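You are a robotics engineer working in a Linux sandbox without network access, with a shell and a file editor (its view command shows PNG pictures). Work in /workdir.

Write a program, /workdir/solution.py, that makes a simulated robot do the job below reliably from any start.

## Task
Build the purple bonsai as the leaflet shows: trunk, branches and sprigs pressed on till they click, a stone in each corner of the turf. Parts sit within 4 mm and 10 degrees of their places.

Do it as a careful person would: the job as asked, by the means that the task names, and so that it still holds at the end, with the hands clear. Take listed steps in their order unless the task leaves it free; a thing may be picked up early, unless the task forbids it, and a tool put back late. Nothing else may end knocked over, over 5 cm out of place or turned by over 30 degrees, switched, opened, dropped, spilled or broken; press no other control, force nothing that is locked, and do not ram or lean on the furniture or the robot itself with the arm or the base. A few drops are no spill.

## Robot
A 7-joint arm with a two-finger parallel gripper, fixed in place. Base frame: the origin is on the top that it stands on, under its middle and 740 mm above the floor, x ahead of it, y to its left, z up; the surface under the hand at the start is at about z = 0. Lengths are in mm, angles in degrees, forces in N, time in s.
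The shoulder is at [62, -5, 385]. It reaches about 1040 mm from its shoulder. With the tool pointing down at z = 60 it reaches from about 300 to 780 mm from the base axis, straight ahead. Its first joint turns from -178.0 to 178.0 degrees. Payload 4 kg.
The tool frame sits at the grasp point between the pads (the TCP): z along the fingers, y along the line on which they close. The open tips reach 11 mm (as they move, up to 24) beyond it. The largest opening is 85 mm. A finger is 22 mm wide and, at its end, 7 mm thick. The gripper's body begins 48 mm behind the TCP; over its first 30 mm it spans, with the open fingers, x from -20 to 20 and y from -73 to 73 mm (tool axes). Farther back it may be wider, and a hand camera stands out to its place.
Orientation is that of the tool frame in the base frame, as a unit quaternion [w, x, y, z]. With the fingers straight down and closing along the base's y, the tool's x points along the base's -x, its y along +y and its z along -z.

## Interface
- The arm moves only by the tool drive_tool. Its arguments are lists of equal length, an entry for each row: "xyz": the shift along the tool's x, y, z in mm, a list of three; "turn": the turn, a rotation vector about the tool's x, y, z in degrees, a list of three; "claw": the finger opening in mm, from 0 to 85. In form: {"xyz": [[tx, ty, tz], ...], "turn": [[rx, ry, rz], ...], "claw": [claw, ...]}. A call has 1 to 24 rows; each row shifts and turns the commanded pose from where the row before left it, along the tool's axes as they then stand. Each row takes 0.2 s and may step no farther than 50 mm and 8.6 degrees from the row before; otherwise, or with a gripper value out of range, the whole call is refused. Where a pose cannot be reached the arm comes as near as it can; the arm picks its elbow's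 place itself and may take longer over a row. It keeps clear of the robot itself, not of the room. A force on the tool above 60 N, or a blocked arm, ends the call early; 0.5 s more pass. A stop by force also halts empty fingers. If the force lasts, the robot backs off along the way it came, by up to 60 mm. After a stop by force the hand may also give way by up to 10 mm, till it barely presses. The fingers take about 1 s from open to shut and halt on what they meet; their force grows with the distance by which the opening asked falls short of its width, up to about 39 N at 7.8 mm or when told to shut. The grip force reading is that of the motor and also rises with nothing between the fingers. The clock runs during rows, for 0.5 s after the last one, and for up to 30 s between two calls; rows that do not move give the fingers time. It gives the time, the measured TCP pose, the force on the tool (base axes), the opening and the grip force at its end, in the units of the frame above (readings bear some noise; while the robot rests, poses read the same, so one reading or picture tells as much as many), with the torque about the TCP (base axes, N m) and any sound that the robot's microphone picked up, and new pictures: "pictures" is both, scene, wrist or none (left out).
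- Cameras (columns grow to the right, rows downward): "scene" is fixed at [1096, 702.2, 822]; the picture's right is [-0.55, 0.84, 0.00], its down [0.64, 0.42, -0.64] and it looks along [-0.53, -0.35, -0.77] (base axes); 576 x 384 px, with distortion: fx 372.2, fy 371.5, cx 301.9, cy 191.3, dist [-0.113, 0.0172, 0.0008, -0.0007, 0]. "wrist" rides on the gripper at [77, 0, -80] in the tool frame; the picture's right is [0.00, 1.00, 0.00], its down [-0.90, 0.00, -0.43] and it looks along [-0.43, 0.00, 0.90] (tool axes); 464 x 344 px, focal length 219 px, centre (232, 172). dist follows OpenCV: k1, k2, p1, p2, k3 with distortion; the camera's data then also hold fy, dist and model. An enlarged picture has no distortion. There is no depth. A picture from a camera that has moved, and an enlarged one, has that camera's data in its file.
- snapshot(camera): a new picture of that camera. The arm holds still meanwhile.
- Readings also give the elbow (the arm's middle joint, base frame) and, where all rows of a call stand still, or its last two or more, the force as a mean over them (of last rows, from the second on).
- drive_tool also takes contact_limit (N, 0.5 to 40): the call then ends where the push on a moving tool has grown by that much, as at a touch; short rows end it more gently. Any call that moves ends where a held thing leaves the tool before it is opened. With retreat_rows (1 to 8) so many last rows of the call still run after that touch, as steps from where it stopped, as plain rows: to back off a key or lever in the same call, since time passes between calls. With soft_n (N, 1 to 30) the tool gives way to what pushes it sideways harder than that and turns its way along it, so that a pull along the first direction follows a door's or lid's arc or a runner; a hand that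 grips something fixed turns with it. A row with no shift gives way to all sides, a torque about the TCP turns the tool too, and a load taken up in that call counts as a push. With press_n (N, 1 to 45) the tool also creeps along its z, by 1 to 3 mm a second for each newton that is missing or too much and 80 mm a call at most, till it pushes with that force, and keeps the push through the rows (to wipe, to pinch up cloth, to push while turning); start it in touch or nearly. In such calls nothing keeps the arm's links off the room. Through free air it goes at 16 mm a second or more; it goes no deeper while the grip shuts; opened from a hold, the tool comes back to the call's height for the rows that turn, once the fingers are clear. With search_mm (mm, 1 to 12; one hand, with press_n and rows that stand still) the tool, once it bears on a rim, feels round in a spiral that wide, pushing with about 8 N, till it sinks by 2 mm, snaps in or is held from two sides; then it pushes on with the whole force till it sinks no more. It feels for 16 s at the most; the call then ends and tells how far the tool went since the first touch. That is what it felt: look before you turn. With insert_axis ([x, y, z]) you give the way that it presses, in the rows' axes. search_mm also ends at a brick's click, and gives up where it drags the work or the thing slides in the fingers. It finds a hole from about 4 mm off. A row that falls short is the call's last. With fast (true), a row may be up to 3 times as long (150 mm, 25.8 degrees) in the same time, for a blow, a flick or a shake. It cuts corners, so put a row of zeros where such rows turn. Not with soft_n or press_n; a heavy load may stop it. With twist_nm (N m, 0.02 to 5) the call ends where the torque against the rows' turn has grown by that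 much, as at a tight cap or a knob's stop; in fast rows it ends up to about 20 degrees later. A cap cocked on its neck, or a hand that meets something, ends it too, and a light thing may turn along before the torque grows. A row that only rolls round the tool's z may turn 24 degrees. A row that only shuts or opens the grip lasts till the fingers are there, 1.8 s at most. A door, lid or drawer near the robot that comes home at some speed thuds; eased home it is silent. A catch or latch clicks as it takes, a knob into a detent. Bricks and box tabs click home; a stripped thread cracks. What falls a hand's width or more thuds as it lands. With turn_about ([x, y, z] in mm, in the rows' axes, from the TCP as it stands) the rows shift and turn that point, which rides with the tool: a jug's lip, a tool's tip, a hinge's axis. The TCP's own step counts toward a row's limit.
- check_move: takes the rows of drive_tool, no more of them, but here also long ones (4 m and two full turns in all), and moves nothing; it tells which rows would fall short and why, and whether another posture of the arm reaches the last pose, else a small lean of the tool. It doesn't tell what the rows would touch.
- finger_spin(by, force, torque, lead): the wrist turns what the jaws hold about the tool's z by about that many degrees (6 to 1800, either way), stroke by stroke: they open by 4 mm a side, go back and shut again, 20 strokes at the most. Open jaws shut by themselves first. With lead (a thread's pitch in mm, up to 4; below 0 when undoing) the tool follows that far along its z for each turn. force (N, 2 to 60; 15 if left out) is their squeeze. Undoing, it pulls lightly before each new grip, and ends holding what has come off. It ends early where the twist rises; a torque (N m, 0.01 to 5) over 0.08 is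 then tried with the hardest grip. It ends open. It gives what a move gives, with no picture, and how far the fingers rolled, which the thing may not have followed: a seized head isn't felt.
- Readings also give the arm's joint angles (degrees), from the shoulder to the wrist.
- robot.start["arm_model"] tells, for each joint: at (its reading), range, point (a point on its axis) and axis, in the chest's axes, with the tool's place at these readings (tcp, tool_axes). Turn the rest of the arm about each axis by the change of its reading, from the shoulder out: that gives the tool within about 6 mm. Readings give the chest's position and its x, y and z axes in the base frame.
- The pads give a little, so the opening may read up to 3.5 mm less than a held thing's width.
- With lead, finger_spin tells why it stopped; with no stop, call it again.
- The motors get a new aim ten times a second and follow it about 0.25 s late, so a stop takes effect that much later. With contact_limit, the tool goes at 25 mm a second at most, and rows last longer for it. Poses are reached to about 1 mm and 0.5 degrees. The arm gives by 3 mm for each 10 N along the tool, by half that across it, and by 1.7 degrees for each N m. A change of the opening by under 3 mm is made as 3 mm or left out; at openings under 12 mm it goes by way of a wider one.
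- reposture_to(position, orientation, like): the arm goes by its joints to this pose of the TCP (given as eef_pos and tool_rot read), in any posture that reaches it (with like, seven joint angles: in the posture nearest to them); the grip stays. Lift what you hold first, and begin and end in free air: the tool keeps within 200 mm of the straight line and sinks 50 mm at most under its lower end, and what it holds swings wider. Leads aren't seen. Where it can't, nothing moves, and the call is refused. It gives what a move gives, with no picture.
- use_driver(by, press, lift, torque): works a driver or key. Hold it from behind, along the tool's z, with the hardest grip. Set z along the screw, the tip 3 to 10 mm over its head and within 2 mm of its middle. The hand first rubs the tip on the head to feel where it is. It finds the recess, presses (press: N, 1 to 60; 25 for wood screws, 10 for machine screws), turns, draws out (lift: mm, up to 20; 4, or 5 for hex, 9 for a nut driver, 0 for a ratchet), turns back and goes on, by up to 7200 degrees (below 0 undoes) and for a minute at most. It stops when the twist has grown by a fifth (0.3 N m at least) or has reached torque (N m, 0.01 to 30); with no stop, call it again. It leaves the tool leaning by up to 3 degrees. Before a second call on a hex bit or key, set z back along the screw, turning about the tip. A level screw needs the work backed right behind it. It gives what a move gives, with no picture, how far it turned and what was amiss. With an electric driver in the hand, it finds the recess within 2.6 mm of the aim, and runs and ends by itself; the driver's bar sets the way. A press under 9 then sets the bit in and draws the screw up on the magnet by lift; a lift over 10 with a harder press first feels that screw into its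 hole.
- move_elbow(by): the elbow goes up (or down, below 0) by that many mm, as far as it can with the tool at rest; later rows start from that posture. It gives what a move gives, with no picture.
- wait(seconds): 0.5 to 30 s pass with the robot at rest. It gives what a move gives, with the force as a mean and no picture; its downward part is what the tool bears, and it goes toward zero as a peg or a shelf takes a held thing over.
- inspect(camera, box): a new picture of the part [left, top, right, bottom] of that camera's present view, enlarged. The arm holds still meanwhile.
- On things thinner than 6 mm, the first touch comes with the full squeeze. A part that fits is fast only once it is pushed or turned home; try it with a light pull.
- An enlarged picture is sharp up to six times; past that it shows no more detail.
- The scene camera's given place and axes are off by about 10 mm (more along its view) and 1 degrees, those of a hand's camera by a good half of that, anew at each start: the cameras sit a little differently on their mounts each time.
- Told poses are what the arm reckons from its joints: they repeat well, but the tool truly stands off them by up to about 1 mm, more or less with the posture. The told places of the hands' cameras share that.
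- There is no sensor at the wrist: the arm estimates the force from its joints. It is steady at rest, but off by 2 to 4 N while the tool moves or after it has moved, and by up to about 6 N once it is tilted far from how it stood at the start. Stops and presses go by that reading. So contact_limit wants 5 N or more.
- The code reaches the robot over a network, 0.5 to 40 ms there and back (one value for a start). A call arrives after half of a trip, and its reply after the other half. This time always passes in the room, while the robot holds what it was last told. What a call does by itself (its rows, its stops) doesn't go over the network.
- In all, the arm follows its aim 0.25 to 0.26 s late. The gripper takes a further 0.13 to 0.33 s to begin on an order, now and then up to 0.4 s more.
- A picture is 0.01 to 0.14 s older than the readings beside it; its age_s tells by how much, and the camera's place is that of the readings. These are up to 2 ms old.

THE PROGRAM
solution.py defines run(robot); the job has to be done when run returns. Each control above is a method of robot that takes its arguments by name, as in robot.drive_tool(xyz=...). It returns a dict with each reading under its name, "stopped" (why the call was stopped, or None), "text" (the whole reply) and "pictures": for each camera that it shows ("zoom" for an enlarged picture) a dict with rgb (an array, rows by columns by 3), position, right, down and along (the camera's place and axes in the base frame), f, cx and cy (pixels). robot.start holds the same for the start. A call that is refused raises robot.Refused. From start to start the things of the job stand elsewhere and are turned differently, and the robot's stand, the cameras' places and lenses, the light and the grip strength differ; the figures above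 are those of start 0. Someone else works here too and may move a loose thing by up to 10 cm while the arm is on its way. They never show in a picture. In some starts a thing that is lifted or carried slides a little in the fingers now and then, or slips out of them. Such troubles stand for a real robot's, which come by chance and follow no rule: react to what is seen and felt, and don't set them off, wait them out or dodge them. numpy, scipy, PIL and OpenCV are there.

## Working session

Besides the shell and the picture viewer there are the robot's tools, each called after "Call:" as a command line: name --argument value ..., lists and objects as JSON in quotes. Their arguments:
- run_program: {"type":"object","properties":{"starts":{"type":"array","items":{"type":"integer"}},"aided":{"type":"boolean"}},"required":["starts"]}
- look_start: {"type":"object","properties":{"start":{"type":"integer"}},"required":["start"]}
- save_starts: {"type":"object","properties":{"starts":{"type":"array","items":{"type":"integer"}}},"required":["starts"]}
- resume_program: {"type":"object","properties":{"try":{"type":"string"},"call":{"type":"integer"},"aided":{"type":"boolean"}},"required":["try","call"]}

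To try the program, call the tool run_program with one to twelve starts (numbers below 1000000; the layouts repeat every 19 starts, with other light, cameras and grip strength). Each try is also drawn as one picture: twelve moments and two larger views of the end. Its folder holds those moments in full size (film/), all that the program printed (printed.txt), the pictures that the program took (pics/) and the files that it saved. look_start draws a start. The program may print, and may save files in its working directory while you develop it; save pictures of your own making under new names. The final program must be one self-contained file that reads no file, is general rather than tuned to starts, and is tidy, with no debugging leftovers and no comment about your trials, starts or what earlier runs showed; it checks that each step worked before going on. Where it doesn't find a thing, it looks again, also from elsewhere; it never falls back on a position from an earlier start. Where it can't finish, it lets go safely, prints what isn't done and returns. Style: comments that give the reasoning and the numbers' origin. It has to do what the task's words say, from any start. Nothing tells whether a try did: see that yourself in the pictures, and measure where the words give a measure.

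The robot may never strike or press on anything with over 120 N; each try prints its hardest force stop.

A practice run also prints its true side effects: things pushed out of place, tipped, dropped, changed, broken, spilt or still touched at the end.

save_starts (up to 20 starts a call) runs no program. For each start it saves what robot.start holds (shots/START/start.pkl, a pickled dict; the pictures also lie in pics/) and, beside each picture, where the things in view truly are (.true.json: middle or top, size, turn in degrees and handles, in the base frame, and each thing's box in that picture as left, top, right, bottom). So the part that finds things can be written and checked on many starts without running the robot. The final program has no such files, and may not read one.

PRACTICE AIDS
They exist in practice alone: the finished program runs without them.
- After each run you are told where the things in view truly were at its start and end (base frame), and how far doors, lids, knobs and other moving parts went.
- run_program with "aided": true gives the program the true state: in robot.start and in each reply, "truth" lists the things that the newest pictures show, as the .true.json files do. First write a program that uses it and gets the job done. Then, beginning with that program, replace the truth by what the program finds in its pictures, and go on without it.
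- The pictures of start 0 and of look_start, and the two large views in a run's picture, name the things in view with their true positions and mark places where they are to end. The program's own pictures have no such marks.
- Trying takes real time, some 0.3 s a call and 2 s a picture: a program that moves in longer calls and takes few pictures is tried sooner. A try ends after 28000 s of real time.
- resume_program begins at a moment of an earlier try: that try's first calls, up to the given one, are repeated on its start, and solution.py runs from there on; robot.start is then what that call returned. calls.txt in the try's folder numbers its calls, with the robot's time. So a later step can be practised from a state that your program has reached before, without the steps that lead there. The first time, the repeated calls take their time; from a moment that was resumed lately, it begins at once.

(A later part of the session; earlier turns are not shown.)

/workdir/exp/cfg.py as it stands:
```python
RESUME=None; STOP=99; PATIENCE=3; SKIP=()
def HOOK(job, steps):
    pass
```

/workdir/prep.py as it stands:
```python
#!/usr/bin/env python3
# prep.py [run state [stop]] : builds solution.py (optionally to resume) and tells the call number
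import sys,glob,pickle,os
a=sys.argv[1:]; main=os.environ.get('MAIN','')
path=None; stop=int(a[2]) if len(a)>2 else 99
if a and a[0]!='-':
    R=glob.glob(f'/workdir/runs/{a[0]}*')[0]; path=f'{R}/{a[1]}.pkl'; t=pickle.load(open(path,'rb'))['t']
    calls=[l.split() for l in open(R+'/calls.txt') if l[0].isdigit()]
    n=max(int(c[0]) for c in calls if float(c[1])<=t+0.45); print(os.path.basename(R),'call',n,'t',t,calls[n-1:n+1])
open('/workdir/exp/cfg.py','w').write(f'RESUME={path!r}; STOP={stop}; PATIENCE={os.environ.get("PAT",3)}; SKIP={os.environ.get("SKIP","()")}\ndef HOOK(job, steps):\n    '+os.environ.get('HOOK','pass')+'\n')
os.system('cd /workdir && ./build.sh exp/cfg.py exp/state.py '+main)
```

```bash
cd /workdir && cat src/39_limbs.py | cut -c1-220 | head -20; cat src/40_parts.py; cat tmp/t16.py tmp/stock.py
```

```text
# ---------------------------------------------------------------- the parts
# All sizes were measured on the parts, by fitting these shapes to enlarged pictures from several sides; the places
# on the planter are those of the leaflet's view from above. A part's origin is the mouth of its socket, z is up.

# The limbs of the black parts, as chains of balls (x, y, z, radius).
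TRUNK_LIMBS = [
    [(-3.4, -1.3, 41.5, 12.8), (-4.1, 2.3, 48.9, 12.3), (-3.1, 4.9, 56.5, 11.7), (-0.3, 5.3, 64.2, 11.1),
     (3, 3.3, 71.7, 10.4), (4.7, 0.2, 79.4, 9.6), (5.2, -2.8, 87.3, 9.1), (6.4, -5.1, 95.3, 8.9),
     (4.5, -6.3, 103.1, 8.5), (2.3, -6.7, 111.8, 8.3), (1.3, -7.6, 120.5, 7.8), (-0.4, -8.1, 128.8, 7.4),
     (0, -9.4, 136.2, 6.4), (-0.3, -10.3, 143.8, 5), (-0.5, -11.2, 153.1, 4.4), (0.6, -12.8, 162.2, 3.9)],
    [(-2, 3, 59.7, 9.8), (6.8, 1.3, 59.8, 9.1), (15.5, 0, 60.1, 8.4), (24.1, -0.4, 61.6, 7.7),
     (32.7, -0.3, 63.8, 6.7), (40.9, 1.1, 67.3, 4.7), (48.7, 2.7, 71.5, 2.4)],
    [(0.1, 11, 63.1, 10.5), (2.1, 15.4, 69.1, 9.2), (2.5, 20.2, 75.1, 8.2), (0.8, 26, 80.2, 7.5),
     (-1.4, 32.7, 83.7, 7.1), (-2.3, 39, 88, 6.6), (-2.4, 45.3, 92.8, 6.1)],
    [(-5.5, -4.5, 41.4, 12.2), (-13.7, -2.5, 41.7, 10.7), (-21.8, -0.4, 41.9, 9.2), (-30.6, 0.8, 44.4, 7.5),
     (-38.6, 1.9, 48.7, 5.6)]]
LONG_LIMBS = [
    [(-5.4, -1.1, 21.3, 5.3), (1.6, -0.4, 26, 5.9), (9.1, -0.8, 30.5, 6.4), (17.7, -0.8, 33.8, 6.4),
     (26.6, 0, 35, 6.3), (34.7, -0.1, 36.3, 6.3), (43.3, -0.6, 35.1, 5.7), (51.9, -1.5, 33.4, 5.4),
     (59.7, -1.2, 30.9, 5.8), (68.2, -1.5, 28.9, 5.7), (77.8, -2.6, 28, 5.6), (87.4, -0.7, 27.3, 5.1),
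PIN_LENGTH, PEG_LENGTH = 11.5, 13.0
ALL_ROUND = np.arange(0, 360, 15.0)


def drum_balls(x, y, low, high, radius):
    """Balls (x, y, z, radius) that fill an upright cylinder, for collision checks."""
    r = min(radius, (high - low) / 2, max(0.42 * radius, 4.0))
    levels = np.linspace(low + r, high - r, int((high - low - 2 * r) / r) + 2)
    count = int(np.ceil(2 * np.pi * (radius - r) / r)) if radius - r > 2 else 0
    if count == 0:
        return np.array([[x, y, z, radius] for z in np.clip(levels, low + radius / 2, high - radius / 2)])
    middles = np.vstack([ring([x, y, z], radius - r, count) for z in levels] + [[x, y, low + r], [x, y, high - r]])
    return np.column_stack([middles, np.full(len(middles), r)])


def chain_balls(chain, spacing=4.0):
    chain = np.asarray(chain, float)
    along = np.r_[0, np.cumsum(norm(np.diff(chain[:, :3], axis=0)))]
    at = np.linspace(0, along[-1], int(along[-1] / spacing) + 2)
    return np.column_stack([np.interp(at, along, column) for column in chain.T])


def loop_balls(corners, radius, spacing):
    return chain_balls([(*corner, radius) for corner in (*corners, corners[0])], spacing)


def placed_balls(T, balls):
    return np.column_stack([apply(T, balls[:, :3]), balls[:, 3]])


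def grips_on(middle, axis, width, cost, depths=(6, 13)):
    """Ways to pinch a cylinder: the closing line turned round its axis, the fingers leant about that line (at 0
    they point against the axis), their tips so deep past the middle. A slanting pad reaches deeper with its corner,
    so its tip may stay short. Rows of (tool pose, width, cost)."""
    axis = unit(axis)
    first = frame_zy(-axis, EY if abs(axis[1]) < 0.9 else EX)
    grips = []
    for lean in np.arange(-120, 121, 15.0):  # no hand gets at a part's place from below
        across, along = abs(np.sin(np.radians(lean))), abs(np.cos(np.radians(lean)))
        for depth in depths:
            least = depth == min(depths)
            depth -= 9 * along * least * (across > 0.6)
            grips += [(pose(middle, rot(axis * turn) @ first @ rot([0, lean, 0])) @ pose([0, 0, depth - tip_depth(width)]),
                       width, cost + 0.4 * least) for turn in ALL_ROUND]
    return grips


def presses_on(top, width, turns, leans):
    """Ways to set the fingertips' lowest edge on a level face, with what stands on it (so wide) between them."""
    return [(pose(top, rot(turn * UP) @ rot(180 * EX) @ rot(lean * EY)) @ pose([11 * np.sign(lean), 0, -tip_depth(width)]),
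             width, abs(lean) / 15) for turn in turns for lean in leans]


def columns(rows):
    return dict(zip(("tool", "width", "cost"), map(np.array, zip(*rows))))


class Kind:
    """A sort of part: its look, its bulk, and how to hold it. The `firm` grips serve to put it in its place, the
    `presses` to push it home from above. The `holds` (x, y, z, radius) are where it can be pinched anyhow, to lay
    it down another way."""

    def __init__(self, name, shape, balls, firm=(), holds=(), presses=(), spare=12, pins=(), core=None, collars=()):
        self.name, self.shape, self.balls, self.spare, self.pins = name, shape, np.vstack(balls), spare, pins
        self.firm, self.presses, self.holds = columns(firm), columns(presses), np.array(holds, float)
        self.core, self.collars = core, dict(collars)
        self.middle = (self.balls[:, :3].min(0) + self.balls[:, :3].max(0)) / 2
        self.reach = np.max(norm(self.balls[:, :3] - self.middle) + self.balls[:, 3])

    @cached_property
    def grips(self):
        return self.pinches(*self.firm.values())

    def pinches(self, tools, widths, costs):
        """Those grips that really pinch the part, and whose hand clears it when coming in `spare` mm wider."""
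        # Limbs are bent and knotty: the pads meet whatever stands out most between them.
        x, y, z = apply(inv(tools), self.balls[:, :3]).transpose(2, 0, 1)
        tip = tip_depth(widths)[:, None]
        aside = np.hypot(np.maximum(np.abs(x) - 11, 0), np.maximum(np.abs(z - tip + 19) - 19, 0))
        between_pads = (aside < self.balls[:, 3]) & (np.abs(y) < widths[:, None] / 2 + 8)
        bulge = np.sqrt(np.maximum(self.balls[:, 3] ** 2 - aside ** 2, 0))
        high, low = np.where(between_pads, y + bulge, -99).max(1), np.where(between_pads, y - bulge, 99).min(1)
        knotty = high - low - widths
        tools = tools @ pose(np.outer((high + low) / 2 * (knotty > 1), EY))
        free = knotty < (9 if self is STONE else 6)
        widths = widths + 3 * np.ceil(np.maximum(knotty - 1, 0) / 3)
        for width in np.unique(widths[free]):
            rows = free & (widths == width)
            gaps = [gap_to_balls(tools[rows], width, self.balls, slice(2, None), most=5) + 1]
            gaps += [gap_to_balls(tools[rows] @ pose([0, 0, -back]), width + self.spare, self.balls, most=5)
                     for back in (0, 15, 30, 50)]
            free[rows] = np.min(gaps, 0) > 2.5
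        return dict(tool=tools[free], width=widths[free], cost=(costs + 0.2 * np.maximum(knotty, 0))[free])

    @cached_property
    def rests(self):
        """The poses in which it lies on a level top at z = 0, its middle over the origin, and which of them are shaky.
        They are the faces of its hull that have the centre of mass inside. A sprig lies on any side of its crown."""
        if self is STONE:
            return np.eye(4)[None], np.zeros(1, bool)
        if self is SPRIG:
            return pose([-30, 0, 21.5], rot(90 * EY) @ axis_turns(UP, ALL_ROUND[::2])), np.zeros(12, bool)
        corners = np.vstack([corners for _, corners in self.shape.pieces(np.array([1e4, 0, 0]))])
        centre = np.average(self.balls[:, :3], 0, self.balls[:, 3] ** 2)
        faces_down = []
        for plane in ConvexHull(corners).equations:
            T = pose(axes=frame_zy(-plane[:3], unit([0.31, 0.83, 0.47])).T)
            points = apply(T, corners - centre)
            feet = points[points[:, 2] < points[:, 2].min() + 0.5, :2]
            inside = -ConvexHull(feet, qhull_options="QJ").equations[:, 2].max() if len(feet) > 3 else 0
            if inside > 3 and -points[:, 2].min() < 42:
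                faces_down.append((inside, shifted(T, np.r_[-apply(T, self.middle)[:2], -apply(T, corners)[:, 2].min()])))
        rests = []
        for inside, T in sorted(faces_down, key=lambda face: -face[0]):
            if all(angle_between(T[2, :3], other[2, :3]) > 20 for other, _ in rests):
                rests.append((T, inside < 7))  # on less it may roll off the socket's round edge
        return tuple(map(np.array, zip(*rests)))


def twig_solids(x, y, z):
    """A twig's end: a black cup with its top at z, and the green pin on it."""
    return [("green", drum(x, y, z, z + PIN_LENGTH, 2.35, count=16)), ("black", drum(x, y, z - 7.8, z, 4.35, 5.75, 16))]


def twig_balls(x, y, z):
    return np.vstack([chain_balls([(x, y, z, 2.4), (x, y, z + PIN_LENGTH - 2, 2.4)], 3), [x, y, z - 3.5, 6]])


def limb_holds(limbs):
    return [(*ball[:3], round(ball[3])) for limb in limbs for ball in chain_balls(limb, 9)[1:] if ball[3] > 3]


def branch_kind(name, colour, limbs, pins):
    """Held by its socket, a branch takes the press straight along the peg."""
    solids = [(colour, drum(0, 0, 0, 10.2, 10.37)), ("black", drum(0, 0, 10.2, 25, 10.15))]
    balls = [drum_balls(0, 0, 0, 25, 10.3)] + [chain_balls(limb) for limb in limbs] + [twig_balls(*pin) for pin in pins]
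    holds = limb_holds(limbs) + [(0, 0, z, 10.5) for z in (6, 10, 14, 18)] + [(x, y, z - 3, 5.5) for x, y, z in pins]
    return Kind(name, Shape(solids + [s for pin in pins for s in twig_solids(*pin)], limbs), balls,
                grips_on([0, 0, 15], UP, 21, 0), holds, presses_on([0, 0, 25], 13, (0, 180), (-24, -12, 0, 12, 24)),
                pins=pins, collars={colour: (0, 0, 5)})


# The tops of the trunk's collars, with the heading of the branch that goes on each; and its own pin.
STUBS = {"red": ((-40, 0, 62), 180), "yellow": ((42, 0, 82), 0), "blue": ((-2, 42, 102), 90)}
TRUNK_TIP = (0, -12, 166)


def trunk_kind():
    """It is held by its upper stem, as the planter's rim leaves no room at its foot. Held by a collar, it can only
    be set on its peg: a push so far off the axis would jam it."""
    solids = [("black", drum(0, 0, 0, 39, 15.5))] + twig_solids(*TRUNK_TIP)
    balls = [drum_balls(0, 0, 0, 39, 15.5), twig_balls(*TRUNK_TIP)] + [chain_balls(limb) for limb in TRUNK_LIMBS]
    holds = limb_holds(TRUNK_LIMBS) + [(0, 0, z, 15.5) for z in (8, 16, 24, 32)] + [(*(TRUNK_TIP - 3 * UP), 5.5)]
    stem = np.array(TRUNK_LIMBS[0])
    firm = [grip for k in (7, 10, 11) for grip in grips_on(stem[k, :3], stem[k + 1, :3] - stem[k - 1, :3], round(2 * stem[k, 3]), 0)]
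    for colour, ((x, y, z), _) in STUBS.items():
        solids += [(colour, drum(x, y, z - 7.9, z, 10.45)), ("black", drum(x, y, z - 12.9, z - 7.9, 7.5, 10.05)),
                   ("hidden", block((x - 4.3, x + 4.3), (y - 4.3, y + 4.3), (z, z + PEG_LENGTH)))]  # mirrors its surroundings
        balls += [drum_balls(x, y, z - 10, z, 10.45), drum_balls(x, y, z, z + PEG_LENGTH, 5)]
        holds += 2 * [(x, y, z - 4, 10.5)] + [(x, y, z + 6, 4.5)]
        firm += grips_on([x, y, z - 4], UP, 21, 2.5, depths=(7, 12))
    return Kind("trunk", Shape(solids, TRUNK_LIMBS), balls, firm, holds, presses_on(TRUNK_TIP, 5, ALL_ROUND, (-15, 0, 15)),
                pins=[TRUNK_TIP], collars={colour: top - 4 * UP for colour, (top, _) in STUBS.items()})


CROWN = np.array([0, 0, 43.0])  # the middle of a sprig's crown, which is 42 mm thick and 36 mm long


def sprig_shape(squeeze=1.0):
    """The smooth stem is what can be measured; the ragged crown only hides it. A grip flattens both (along y)."""
    crown = np.vstack([ring([0, 0, z], radius, 16) for z, radius in ((21, 12), (28, 22), (43, 26), (58, 21), (65, 9))])
    return Shape([("lilac", drum(0, 0, 0, 24, 5.9) * [1, squeeze, 1]), ("hidden", crown)])


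def sprig_kind():
    # Only a stem that leans toward the hand camera is seen past the crown.
    firm = [(tool, width, cost + 2.0 * np.clip(1 + tool[2, 0] / 0.4, 0, 1) + 1.0 * (tool[2, 2] > 0.1))
            for tool, width, cost in grips_on(CROWN, UP, 42, 0, depths=(8, 14))]
    return Kind("sprig", sprig_shape(), [drum_balls(0, 0, 24, 60, 21.5), drum_balls(0, 0, 0, 26, 6)], firm,
                [(*CROWN, 21), (*CROWN, 21), (0, 0, 8, 6)], presses_on([0, 0, 60], 0, ALL_ROUND, (-40, -20, 0, 20, 40)), spare=14)


def stone_kind():
    balls = [[x, y, 10, 10] for x in (-7, 0, 7) for y in (-3.3, 3.3)]
    # From above, across or along it, as tilted pads would roll it. In a corner of the turf the rim keeps the
    # fingertips above its middle, where its sides are still nearly upright.
    firm = [(pose([0, 0, 10], rot(turn * UP) @ rot(180 * EX) @ rot(lean * EY)) @ pose([0, 0, depth - abs(lean) / 15 - tip_depth(width)]),
             width, 0.7 * (turn % 180 > 0) + abs(lean) / 30 + cost)
            for turn, width in ((0, 27), (90, 35), (180, 27), (270, 35)) for lean in (-30, -15, 0, 15, 30)
            for depth, cost in ((3.5, 0), (1, 4), (-1.5, 6.5))]
    return Kind("stone", Shape([("stone", STONE_CORNERS)]), [balls], firm, [(0, 0, 10, 13.5)], spare=9)


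def rounded(a, b, radius, z):
    """The outline of a level rectangle with half sides a and b and round corners."""
    return np.vstack([[sx * (a - radius), sy * (b - radius), z] + radius * heading(np.arange(0, 91, 15.0) + 90 * quarter)
                      for quarter, (sx, sy) in enumerate([(1, 1), (-1, 1), (-1, -1), (1, -1)])])


# The planter's origin is the middle of its foot; its label faces -y, and the peg stands 10 mm left of the middle.
TURF, RIM = 56.0, 73.7
TRUNK_SEAT = pose([-10, 0, 64.6])
STONE_PLACES = [pose([x, y, TURF]) for x in (-74, 74) for y in (-34, 34)]


def planter_kind():
    lip = np.vstack([rounded(113, 68.1, 12.6, RIM), rounded(114.7, 69.8, 14.3, RIM - 1.7), rounded(114.7, 69.8, 14.3, 58.4)])
    pot = np.vstack([rounded(108, 63, 14, 58.4), rounded(100, 55, 14, 0)])
    shape = Shape([("white", lip), ("hidden", pot), ("grey", drum(-10, 0, 64.4, 64.6, 19.2))])
    walls = [loop_balls(rounded(110.4, 65.4, 10, RIM - 4.5), 4.6, 5), loop_balls(rounded(108.5, 63.5, 10, 60), 6.3, 8)]
    return Kind("planter", shape, walls + [drum_balls(-10, 0, 52, 64.6, 19.2), drum_balls(-10, 0, 64, 82, 7.5)],
                core=block((-108, 108), (-63, 63), (0, TURF - 1)))


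def board_kind(name, a, b, pegs, radius):
    """A board 14 mm thick with half sides a and b, and pegs 13 mm high. Its edges are faint, hence 2 mm more bulk."""
    core = block((-a, a), (-b, b), (0, BOARD_TOP))
    balls = [loop_balls(block((5 - a, a - 5), (5 - b, b - 5), [7])[[0, 1, 3, 2]], 7, 6)]
    balls += [[[x, y, z, radius] for z in (17, 23)] for x, y in pegs]
    return Kind(name, Shape([]), balls, pins=[(x, y, BOARD_TOP + 4) for x, y in pegs], core=core)


BOARD_TOP = 14.0
BOARDS = [board_kind("sprig board", 100, 135, block((-75, 0, 75), (-112.5, -37.5, 37.5, 112.5), [0])[:, :2], 4),
          board_kind("branch board", 115, 150, [(-76, 85), (65, 75), (30, -6), (-33, -121)], 8)]


PLANTER, STONE, TRUNK, SPRIG = planter_kind(), stone_kind(), trunk_kind(), sprig_kind()
BRANCHES = {
    "red": branch_kind("long branch", "red", LONG_LIMBS, [(100, 0, 44), (57, 34, 56), (52, -34, 62)]),
    "yellow": branch_kind("short branch", "yellow", SHORT_LIMBS, [(84, 0, 42), (40, -34, 54), (42, 34, 60)]),
    "blue": branch_kind("forked branch", "blue", FORKED_LIMBS, [(72, 0, 44), (26, 31, 58), (30, -31, 62)])}


class Part(Body):
    def __init__(self, kind, at, play=(4, 4, 4, 6, 6, 6)):
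        super().__init__(kind.shape, at, play, pivot=kind.middle)
        self.kind, self.views = kind, []
        self.tried, self.failures = [], 0  # the grips that have failed on it, and how often it has as a whole

    @property
    def on_peg(self):
        """Whether it stands upright on a board."""
        return self.kind is not STONE and self.pose[2, 2] > 0.99 and abs(self.pose[2, 3] - BOARD_TOP) < 5

    @property
    def middle(self):
        return apply(self.pose, self.kind.middle)

    @property
    def balls(self):
        return placed_balls(self.pose, self.kind.balls)


# planning dry run on stored survey data
import sys; sys.path.insert(0,'/workdir/tmp')
from stock import *
for n in [int(a) for a in sys.argv[1:]]:
    job=stock(n); out=[]
    for step in leaflet_steps():
        t0=time.time(); parts=[p for p in job.loose if p.kind is step.kind]
        if not parts: out.append('MISSING'); job.built.append(step); continue
        sc=job.seat_costs(step,parts[0] if len(parts)==1 else None); cs=[job.pick_costs(p,p.kind.grips)[0] for p in parts]
        k=np.argmin([min((c+sc).min(),c.min()+20,60) for c in cs]); c=cs[k]; txt='%s%.0f'%(step.kind.name[:2],(c+sc).min())
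        if (c+sc).min()>9:
            g,tot,q,rests,on=job.plan_detour(parts[k],sc)
            txt='%s[%d:R%.0f]'%(step.kind.name[:2],len(tot),tot.min(initial=np.inf))
            if not len(tot): txt+=str(parts[k].middle.round().astype(int).tolist())
        out.append(txt+('(%.0fs)'%(time.time()-t0) if time.time()-t0>4 else '')); job.loose.remove(parts[k]); job.built.append(step)
    print(n,' '.join(out))
# cached stock of the surveyed layouts
import sys; sys.path.insert(0,'/workdir'); sys.path.insert(0,'/workdir/tmp')
from t9 import *
import dev
KINDS = {k.name: k for k in (PLANTER, STONE, SPRIG, *BLACK_KINDS, *BOARDS)}
def stock(n):
    job=Job(FakeRobot(pickle.load(open(f'/workdir/shots/{n}/start.pkl','rb')))); f=f'/workdir/tmp/stock{n}.pkl'
    if not os.path.exists(f):
        B,V,d=prep(n); V=[copy(v) for v in V]
        for v in V: v.screens=v.screens[:1]; v.masks={}
        job.arm.mount=B['mount']
        job.table,job.leaflet,job.surveyed=B['table'],B['leaflet'],True; job.planter=Part(PLANTER,B['planter'])
        near=[v for v in V if v.tag=='near']+[v for v in V if v.tool is None][3:4]; far=[v for v in V if v.tag=='far']+[v for v in V if v.tool is None][1:2]
        job.boards=[find_board(k,job.screened(s),apply(job.table,block(side*np.arange(100,550,20),np.arange(100,450,20),[0]))) for k,s,side in zip(BOARDS,(near,far),(1,-1))]
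        job.take_stock([v for v in V if v.tag=='cal']+near+far,apply(job.table,[0,300,0]),800,(SPRIG,STONE,*BLACK_KINDS))
        P=lambda p:(p.kind.name,p.pose)
        pickle.dump(dict(mount=B['mount'],table=job.table,leaflet=job.leaflet,planter=job.planter.pose,boards=[P(p) for p in job.boards],loose=[P(p) for p in job.loose]),open(f,'wb'))
    S=pickle.load(open(f,'rb')); job.arm.mount=S['mount']; job.table,job.leaflet,job.surveyed=S['table'],S['leaflet'],True; job.planter=Part(PLANTER,S['planter'])
    job.boards=[Part(KINDS[k],T) for k,T in S['boards']]; job.loose=[Part(KINDS[k],T) for k,T in S['loose']]
    return job
if __name__=='__main__':
    for n in SURV: stock(n)
```

```bash
cd /workdir && PAT=3 ./prep.py - - && cat lg.sh ln.sh tr.sh
```

```text
2398 solution.py
#!/bin/bash
# lg.sh run [from-pattern] [n] : compact log
f=$(ls -d /workdir/runs/$1*|head -1)/log.txt
awk -v p="${2:-.}" 'f||$0~p{f=1;print}' $f | grep -v " dq \|picture\| wait \|reposture\| route \|STATE\|^ *[~^]*$" | sed -e 's/joints allow a turn[^|]*//; s/np.float64//g; s/array//g; s/drive_tool/D/; s/contact_limit/cl/; s/  */ /g' | cut -c1-${W:-260} | head -${3:-60}
#!/bin/bash
# ln.sh run_start from to : compact log lines
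f=$(ls -d /workdir/runs/$1*|head -1)/log.txt
sed -n "$2,$3p" $f | grep -v " dq \|${X:-picture}\| wait \|reposture\| route \|STATE\|^ *[~^]*$\|drive_tool {} -> [^|]*$" | sed -e "s/joints allow a turn[^|]*//; s/np.float64//g; s/array//g; s/drive_tool/D/; s/contact_limit/cl/; s/'insert_axis': \[[^]]*\]//; s/the commanded pose.*//; s/: the force on the tool changed.*//; s/  */ /g" | cut -c1-${W:-200}
#!/bin/bash
# tr.sh run [n] : steps and troubles, compact
for d in /workdir/runs/$1*; do echo "## $d"; grep -n "=====\|TROUBLE\|Error" $d/log.txt | sed -e 's/===== /|/; s/TROUBLE/!/; s/ on the / /; s/ branch//; s/  */ /g; s/: */:/' | head -${2:-30} | tr '\n' ';' | cut -c1-${W:-1500}; echo; done
```

Call:
run_program --starts '[0,1,4]' --aided true

```text
start 0: the program ran to its end; ended at 1124 s after 657 calls; force stops 0; side effects: none; picture: runs/024_start0/film.png
truly, at the start (base frame, mm): tree planter middle [520.0, 240.0, 41.0], turned 180.0 degrees; marble stone middle [475.0, 112.0, 10.0], turned 51.0 degrees; marble stone middle [510.0, 390.0, 10.0], turned -35.0 degrees; marble stone middle [563.0, 132.0, 10.0], turned 49.0 degrees; marble stone middle [377.0, 359.0, 10.0], turned -33.0 degrees; wrapped trunk middle [884.0, 372.0, 45.0], turned -109.0 degrees; long branch middle [885.0, 226.0, 50.0], turned -174.0 degrees; short branch middle [598.0, 395.0, 26.0], turned -100.0 degrees; forked branch middle [732.0, 135.0, 23.0], turned 127.0 degrees; round sprig middle [43.0, 350.0, 21.0], turned 30.0 degrees; round sprig middle [343.0, 189.0, 21.0], turned 171.0 degrees; round sprig middle [76.0, 444.0, 21.0], turned -176.0 degrees; round sprig middle [358.0, 291.0, 21.0], turned -80.0 degrees; round sprig middle [220.0, 317.0, 44.0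], turned 180.0 degrees; round sprig middle [379.0, 436.0, 21.0], turned -139.0 degrees; round sprig middle [263.0, 455.0, 21.0], turned 144.0 degrees
truly, at the end (base frame, mm): tree planter middle [520.0, 240.0, 41.0], turned 180.0 degrees; marble stone middle [594.0, 204.0, 66.0], turned 177.0 degrees; marble stone middle [446.0, 206.0, 66.0], turned 176.0 degrees; marble stone middle [447.0, 274.0, 66.0], turned 177.0 degrees; marble stone middle [594.0, 272.0, 66.0], turned 171.0 degrees; wrapped trunk middle [529.0, 223.0, 153.0], turned 179.0 degrees; long branch middle [618.0, 239.0, 163.0], turned 180.0 degrees; short branch middle [449.0, 241.0, 182.0], turned 180.0 degrees; forked branch middle [533.0, 164.0, 203.0], turned 180.0 degrees; round sprig middle [43.0, 350.0, 21.0], turned 30.0 degrees; round sprig middle [343.0, 189.0, 21.0], turned 171.0 degrees; round sprig middle [677.0, 92.0, 21.0], turned -179.0 degrees; round sprig middle [358.0, 291.0, 21.0], turned -80.0 degrees; round sprig middle [533.0, 126.0, 240.0], turned 3.0 degrees; round sprig middle [379.0, 436.0, 21.0], turned -139.0 degrees; round sprig middle [263.0, 455.0, 21.0], turned 144.0 degrees
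ValueError("'x' must be finite, check for nan or inf values")
9 left, 2 mishaps

start 1: the program ran to its end; ended at 492 s after 278 calls; force stops 0; side effects: none; picture: runs/024_start1/film.png
truly, at the start (base frame, mm): tree planter middle [526.0, 234.0, 41.0], turned -179.0 degrees; marble stone middle [490.0, 119.0, 10.0], turned 29.0 degrees; marble stone middle [502.0, 381.0, 10.0], turned -132.0 degrees; marble stone middle [358.0, 325.0, 10.0], turned -63.0 degrees; marble stone middle [403.0, 111.0, 10.0], turned -3.0 degrees; wrapped trunk middle [986.0, 291.0, 40.0], turned -41.0 degrees; long branch middle [850.0, 266.0, 50.0], turned -166.0 degrees; short branch middle [680.0, 279.0, 21.0], turned 80.0 degrees; forked branch middle [798.0, 74.0, 23.0], turned 108.0 degrees; round sprig middle [198.0, 257.0, 35.0], turned 123.0 degrees; round sprig middle [56.0, 392.0, 21.0], turned 46.0 degrees; round sprig middle [362.0, 261.0, 21.0], turned -165.0 degrees; round sprig middle [240.0, 466.0, 21.0], turned 37.0 degrees; round sprig middle [430.0, 352.0, 21.0], turned -150.0 degrees; round sprig middle [271.0, 243.0, 35.0], turned 149.0 degrees; round sprig middle [359.0, 426.0, 21.0], turned 111.0 degrees
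truly, at the end (base frame, mm): tree planter middle [526.0, 234.0, 41.0], turned -179.0 degrees; marble stone middle [452.0, 267.0, 66.0], turned 180.0 degrees; marble stone middle [600.0, 270.0, 66.0], turned 173.0 degrees; marble stone middle [453.0, 195.0, 66.0], turned 177.0 degrees; marble stone middle [603.0, 202.0, 66.0], turned -179.0 degrees; wrapped trunk middle [986.0, 291.0, 40.0], turned -41.0 degrees; long branch middle [850.0, 266.0, 50.0], turned -166.0 degrees; short branch middle [680.0, 279.0, 21.0], turned 80.0 degrees; forked branch middle [798.0, 74.0, 23.0], turned 108.0 degrees; round sprig middle [198.0, 257.0, 35.0], turned 123.0 degrees; round sprig middle [56.0, 392.0, 21.0], turned 46.0 degrees; round sprig middle [362.0, 261.0, 21.0], turned -165.0 degrees; round sprig middle [240.0, 466.0, 21.0], turned 37.0 degrees; round sprig middle [430.0, 352.0, 21.0], turned -150.0 degrees; round sprig middle [271.0, 243.0, 35.0], turned 149.0 degrees; round sprig middle [359.0, 426.0, 21.0], turned 111.0 degrees
Stopped: the stone 4 is not in its place
15 left, 3 mishaps

start 4: the program ran to its end; ended at 458 s after 269 calls; force stops 0; side effects: none; picture: runs/024_start4/film.png
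truly, at the start (base frame, mm): tree planter middle [520.0, 240.0, 41.0], turned 180.0 degrees; marble stone middle [659.0, 390.0, 10.0], turned -128.0 degrees; marble stone middle [531.0, 350.0, 10.0], turned -101.0 degrees; marble stone middle [576.0, 97.0, 10.0], turned -64.0 degrees; marble stone middle [448.0, 359.0, 10.0], turned -104.0 degrees; wrapped trunk middle [902.0, 431.0, 41.0], turned -173.0 degrees; long branch middle [857.0, 260.0, 50.0], turned 171.0 degrees; short branch middle [751.0, 315.0, 40.0], turned -98.0 degrees; forked branch middle [747.0, 168.0, 33.0], turned -31.0 degrees; round sprig middle [599.0, 459.0, 21.0], turned -85.0 degrees; round sprig middle [84.0, 305.0, 21.0], turned 18.0 degrees; round sprig middle [353.0, 306.0, 21.0], turned -48.0 degrees; round sprig middle [192.0, 316.0, 35.0], turned 137.0 degrees; round sprig middle [197.0, 182.0, 35.0], turned -79.0 degrees; round sprig middle [432.0, 460.0, 21.0], turned 137.0 degrees; round sprig middle [273.0, 206.0, 35.0], turned -165.0 degrees
truly, at the end (base frame, mm): tree planter middle [520.0, 240.0, 41.0], turned 180.0 degrees; marble stone middle [594.0, 204.0, 66.0], turned 176.0 degrees; marble stone middle [446.0, 205.0, 66.0], turned 165.0 degrees; marble stone middle [447.0, 271.0, 66.0], turned 172.0 degrees; marble stone middle [593.0, 273.0, 66.0], turned 176.0 degrees; wrapped trunk middle [902.0, 431.0, 41.0], turned -173.0 degrees; long branch middle [857.0, 260.0, 50.0], turned 171.0 degrees; short branch middle [751.0, 315.0, 40.0], turned -98.0 degrees; forked branch middle [747.0, 168.0, 33.0], turned -31.0 degrees; round sprig middle [599.0, 459.0, 21.0], turned -85.0 degrees; round sprig middle [84.0, 305.0, 21.0], turned 18.0 degrees; round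 sprig middle [353.0, 306.0, 21.0], turned -48.0 degrees; round sprig middle [192.0, 316.0, 35.0], turned 137.0 degrees; round sprig middle [197.0, 182.0, 35.0], turned -79.0 degrees; round sprig middle [432.0, 460.0, 21.0], turned 137.0 degrees; round sprig middle [273.0, 206.0, 35.0], turned -165.0 degrees
Stopped: the stone 4 is not in its place
15 left, 3 mishaps
```

```bash
cd /workdir; ./tr.sh 024 40; grep -n "check \|stone left\|line up\|watch" runs/024_start1/log.txt | cut -c1-220; tail -25 runs/024_start0/log.txt | cut -c1-200
```

```text
## /workdir/runs/024_start0
93:86 |stone 1;172:152 |stone 2;248:207 ! the stone 2 is not in its place;283:233 ! the fingers did not get round the stone;424:327 |stone 3;506:378 |stone 4;581:418 |trunk;685:491 |long;837:595 |short;933:668 |forked;1150:847 |sprig 1 forked;1233:910 |sprig 2 forked;1317:ValueError: 'x' must be finite, check for nan or inf values;

## /workdir/runs/024_start1
95:87 |stone 1;168:143 |stone 2;244:193 ! the stone 2 is not in its place;279:218 ! the fingers did not get round the stone;412:300 |stone 3;490:361 |stone 4;564:404 ! the stone 4 is not in its place;

## /workdir/runs/024_start4
97:86 |stone 1;168:139 |stone 2;240:190 ! the stone 2 is not in its place;273:211 ! the fingers did not get round the stone;396:283 |stone 3;473:336 |stone 4;545:375 ! the stone 4 is not in its place;

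131: 120 picture 21 watch f1215
132: 120 watch [-0.2 -0.2 -0. ] 0.0 match 0.74 146
147: 128 line up: held [ 0.   0.1 -0.2] [-0.1 -0.4  0.1] match 0.77 [29  1] target [0.6 0.4 0.1] match 0.55 [15 19] pic 23
150: 130 stone left at [ 0.7 -0.1  0.5] 5.0000000000000355
165: 143 check [-0.8  0.5  0.2] [-0.   0.  -6.6] match 0.78 0.64 base [ 0.3  0.2 -0.2]
208: 168 picture 31 watch f1215
209: 168 watch [-0.1 -0.1 -0. ] 0.0 match 0.75 170
224: 177 line up: held [ 0.  -0.  -0.1] [-0.  -0.2  0.2] match 0.81 [27  8] target [ 1.  -0.4  0.4] match 0.62 [31  3] pic 33
227: 179 stone left at [-0.4  0.8  0.6] 4.0000000000000355
242: 193 check [-0.8  1.   0.2] [ 0.   0.1 -7.6] match 0.80 0.83 base [ 0.1  0.4 -0.2]
373: 278 picture 48 watch f1215
374: 278 watch [-0.2 -0.1 -0. ] 0.0 match 0.74 169
393: 291 line up: held [0.1 0.4 0.1] [-0.   0.3 -1.6] match 0.41 [23  2] target [ 0.7  0.7 -0.1] match 0.39 [48  1] pic 50
396: 293 stone left at [0.  0.5 0.6] 3.0000000000000355
409: 300 check [-2.3  1.1 -0.1] [ 0.   0.  -0.1] match 0.91 0.73 base [-0.1  0.7 -0. ]
451: 328 picture 58 watch f1215
452: 328 watch [-0.3 -0.1 -0. ] 0.0 match 0.74 168
469: 347 line up: held [ 0.3 -0.1 -0.4] [ 0.1  0.2 -0.2] match 0.83 [40  0] target [-0.1 -0.7 -0.1] match 0.65 [47 24] pic 60
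472: 349 stone left at [-0.1  0.6  0.1] 4.0000000000000355
487: 361 check [-0.8 -0.6  0.1] [ 0. -0. -1.] match 0.82 0.73 base [ 0.4 -0.3 -0.2]
530: 387 picture 68 watch f1215
531: 387 watch [-0.3 -0.1 -0. ] 0.0 match 0.73 163
546: 395 line up: held [-0.1  0.1  0.1] [ 0.1 -0.5  0.3] match 0.84 [33  5] target [-1.   0.2  0.3] match 0.85 [33 22] pic 70
549: 396 stone left at [ 0.5 -0.3  0.8] 4.0000000000000355
562: 404 check [-0.2  3.5 -0. ] [-0.   0.  -3.9] match 0.88 0.71 base [ 0.2  0.8 -0. ]
  File "solution.py", line 993, in arm_gap
    return np.minimum.reduce([self.block_gap(upper, 55, self.blocks), self.block_gap(fore, 52), self.ball_gap(fore, 52)])
                                                                                                ~~~~~~~~~~~~~^^^^^^^^^^
  File "solution.py", line 976, in ball_gap
    distance, nearest = self.tree.query(points, 3, distance_upper_bound=self.FAR + np.max(radii) + 10)
                        ~~~~~~~~~~~~~~~^^^^^^^^^^^^^^^^^^^^^^^^^^^^^^^^^^^^^^^^^^^^^^^^^^^^^^^^^^^^^^^
  File "scipy/spatial/_ckdtree.pyx", line 794, in scipy.spatial._ckdtree.cKDTree.query
ValueError: 'x' must be finite, check for nan or inf values

 952 bring [40.7 40.7 40.7 40.8] 106
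 952 route 2 miss 0.0 [  17.   65.   -0.   60.   17.   60. -116.]
 954 reposture_to {} -> t1108 [563.7, 1.5, 349.5] F[-1.3, 0.2, -1.6] w31.1 
 954    dq [ 0.  0.  1. -0. -0.  0.  1.]
 956 reposture_to {} -> t1110 [628.1, 46.7, 223.2] F[-0.1, -0.9, 0.2] w31.1 
 956    dq [ 1.  0.  2. -0. -2.  0.  1.]
 958 reposture_to {} -> t1112 [669.1, 109.0, 78.8] F[-0.2, -0.1, 0.9] w31.1 
 958    dq [ 1. -0.  2.  0. -2. -0.  1.]
 962 drive_tool {'contact_limit': 6} -> t1116 [669.3, 109.9, 39.2] F[-0.4, -0.5, 5.6] w31.1 joints allow a turn about the tool's z of: [90.0, -310.0]
 963 wait {'seconds': 0.5} -> t1117 [669.3, 109.9, 39.2] F[-0.2, -0.5, 5.4] w31.1 
 963 laid down at [0.3 0.2 0.5] [668.8  62.4  21.5] [0. 1. 0.] tilt 90
 965 drive_tool {} -> t1118 [669.3, 109.9, 39.1] F[1.0, -0.2, 1.6] w46.9 joints allow a turn about the tool's z of: [90.0, -310.0]
 966 drive_tool {} -> t1120 [668.7, 127.5, 104.6] F[0.7, 0.3, -0.3] w46.9 joints allow a turn about the tool's z of: [90.0, -310.0]
 966 route 1 miss 0.0 [  18.   24.    0.   65.   -6.   89. -108.]
 968 reposture_to {} -> t1124 [522.6, 184.9, 465.6] F[0.3, 0.6, -0.6] w46.9 
 968    dq [ 0.  0.  1.  0. -0.  0.  0.]
```

```bash
cd /workdir && grep -n "check \|stone left\|line up\|grip \|in hand\|bring\|truth" runs/024_start4/log.txt | cut -c1-200 | head -60; sed -n 1300,1312p runs/024_start0/log.txt
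```

```text
111: 104    truth [448.0, 359.0, 10.0] -104.0 0 err [-1.3  1.  -0.1] az -103 tilt 0
117: 107 grip 36 cost 2.0 width 27.0 z in part [ 0.  0. -1.] at [-0.  -0.  30.5] z [-0.  0. -1.]
121: 108    truth [448.0, 359.0, 10.0] -104.0 0 err [-0.8  1.1 -0.1] az -104 tilt 0
129: 117    in hand tries 1 score 0.95
130: 117 in hand [0.1 0.8 0. ] [-1.   1.5  5.3] match 0.97 74
131: 117    truth [447.0, 360.0, 50.0] -110.0 2 err [ 0.7 -0.2 -0.8] az -109 tilt 2
135: 118 bring [ 9.   9.  10.2 10.3] 3
143: 125    in hand tries 1 score 0.81
144: 125 in hand [ 0.4  0.  -0. ] [-1.   0.1  0.3] match 0.83 72
145: 125    truth [594.0, 274.0, 110.0] 179.0 2 err [ 0.2 -0.6 -0.7] az 180 tilt 1
149: 127 line up: held [ 0.   0.  -0.1] [-0.1 -0.6 -0.7] match 0.85 [26  7] target [ 0.  -0.2  0.1] match 0.49 [22  0] pic 23
150: 127    truth [593.0, 273.0, 78.0] 179.0 2 err [ 0.1  0.3 -0.6] az -179 tilt 1
152: 129 stone left at [ 0.5 -0.1  0.6] 4.000000000000021
165: 139 check [ 0.1  0.8 -0.1] [ 0.   0.  -3.1] match 0.82 0.62 base [-0.2 -0.5  0.1]
166: 139    truth [593.0, 273.0, 66.0] 176.0 0 err [ 0.3 -0.8 -0.5] az 177 tilt 0
182: 148    truth [531.0, 350.0, 10.0] -101.0 0 err [ 0.  -0.2 -0.1] az -102 tilt 0
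188: 151 grip 36 cost 2.2 width 27.0 z in part [ 0.  0. -1.] at [-0.  -0.  30.5] z [-0.  0. -1.]
192: 152    truth [531.0, 350.0, 10.0] -101.0 0 err [ 0.   0.2 -0.1] az -101 tilt 0
200: 160    in hand tries 1 score 0.60
201: 160 in hand [0.4 0.2 0.2] [0.1 2.2 4.7] match 0.62 77
202: 160    truth [531.0, 350.0, 50.0] -105.0 1 err [ 0.1  0.6 -0.4] az -106 tilt 2
206: 161 bring [ 8.9  8.9 10.1 10.3] 3
214: 169    in hand tries 1 score 0.75
215: 169 in hand [ 0.7 -0.6  0. ] [-1.1 -0.  -3.7] match 0.76 76
216: 169    truth [594.0, 206.0, 110.0] 179.0 3 err [ 0.1  0.3 -0.5] az -176 tilt 1
220: 172 line up: held [0.1 0.3 0.1] [-0.2 -0.1 -0.8] match 0.78 [24  7] target [1.  0.3 0.3] match 0.52 [32 11] pic 33
221: 172    truth [593.0, 205.0, 77.0] 175.0 3 err [ 0.3  0.1 -0.1] az -179 tilt 0
223: 174 stone left at [-0.3  0.2  0.3] 4.000000000000021
238: 190 check [0.6 1.4 0. ] [ 0.   0.  -8.7] match 0.82 0.78 base [-0.   0.8 -0.1]
239: 190    truth [593.0, 205.0, 66.0] 170.0 0 err [-0.2 -0.2 -0.6] az 171 tilt 0
255: 197    truth [593.0, 205.0, 66.0] 170.0 0 err [ 0.3  0.1 -0.1] az 171 tilt 0
262: 202 grip 53 cost 10.9 width 35.0 z in part [-0.  0. -1.] at [ 0.  -0.  34.8] z [-0. -0. -1.]
266: 203    truth [593.0, 205.0, 66.0] 170.0 0 err [ 0.3  0.2 -0.1] az 170 tilt 0
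289: 218    truth [594.0, 206.0, 66.0] 170.0 0 err [ 0.4  0.1 -0.1] az 169 tilt 0
296: 224 grip 2 cost 9.9 width 33.0 z in part [ 0.2  0.1 -1. ] at [ 0.8 -3.4 30.4] z [-0.2 -0.  -1. ]
300: 225    truth [594.0, 206.0, 66.0] 170.0 0 err [-0.   0.4 -0.1] az 171 tilt 0
308: 236    in hand tries 1 score 0.66
309: 236 in hand [ 0.1  0.8 -0.1] [-0.4 -0.8  3.9] match 0.68 98
310: 236    truth [594.0, 207.0, 106.0] 169.0 0 err [-0.1  0.2 -0.7] az 168 tilt 1
311: 236 bring [3.6 3.6 3.7 3.7] 19
337: 253    truth [659.0, 390.0, 10.0] -128.0 0 err [ 0.3 -0.2 -0.1] az -128 tilt 0
343: 255 grip 36 cost 2.2 width 27.0 z in part [ 0.  0. -1.] at [-0.  -0.  30.5] z [ 0. -0. -1.]
347: 256    truth [659.0, 390.0, 10.0] -128.0 0 err [ 0.3 -0.1 -0.1] az -128 tilt 0
355: 263    in hand tries 1 score 0.85
356: 263 in hand [0.9 0.8 0. ] [-1.4  2.4  4.6] match 0.88 72
357: 263    truth [660.0, 389.0, 50.0] -134.0 2 err [ 0.1  0.7 -0.7] az -132 tilt 3
361: 263 bring [ 9.1  9.2 10.3 11.5] 3
369: 268    in hand tries 1 score 0.87
370: 268 in hand [ 0.3 -0.3 -0.3] [ 0.1 -0.1 -2. ] match 0.89 73
371: 268    truth [593.0, 206.0, 110.0] 178.0 3 err [ 0.4 -0.  -0.4] az -178 tilt 0
375: 270 line up: held [-0.1  0.1 -0.1] [-0.2 -0.4  2.8] match 0.82 [24  9] target [0.7 0.2 0.2] match 0.46 [29  8] pic 50
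376: 270    truth [593.0, 206.0, 77.0] 176.0 3 err [-0.1 -0.1  0. ] az 177 tilt 1
378: 272 stone left at [ 0.9 -0.7  0.1] 4.000000000000021
393: 283 check [-0.4  1.8  0. ] [ 0.   0.1 -3.9] match 0.79 0.78 base [-0.1  0.6 -0.1]
394: 283    truth [594.0, 204.0, 66.0] 176.0 0 err [-0.2  0.4 -0.6] az 176 tilt 0
414: 292    truth [576.0, 97.0, 10.0] -64.0 0 err [-0.8  1.2 -0.1] az -64 tilt 0
422: 297 grip 6 cost 2.2 width 27.0 z in part [ 0. -0. -1.] at [ 0.   0.  30.5] z [-0.  0. -1.]
426: 298    truth [576.0, 97.0, 10.0] -64.0 0 err [-0.7  0.7 -0.1] az -64 tilt 0
434: 307    in hand tries 1 score 0.98
435: 307 in hand [0.  0.3 0.5] [-0.8 -0.9  2.7] match 1.00 80
    self.do(step)
    ~~~~~~~^^^^^^
  File "solution.py", line 2309, in do
    self.put(step)
    ~~~~~~~~^^^^^^
  File "solution.py", line 2220, in put
    goal = self.bring(self.planter.pose @ step.seat @ step.ways, 1.2 * step.ways[:, 2, 3], step.kind is not STONE)
  File "solution.py", line 2076, in bring
    cost += 4 * np.minimum(short_of(np.minimum(sight.hand_gap(tools, held.width), sight.arm_gap(self.kin, q)), 12), 1)
                                                                                  ~~~~~~~~~~~~~^^^^^^^^^^^^^
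  File "solution.py", line 993, in arm_gap
    return np.minimum.reduce([self.block_gap(upper, 55, self.blocks), self.block_gap(fore, 52), self.ball_gap(fore, 52)])
                                                                                                ~~~~~~~~~~~~~^^^^^^^^^^
```

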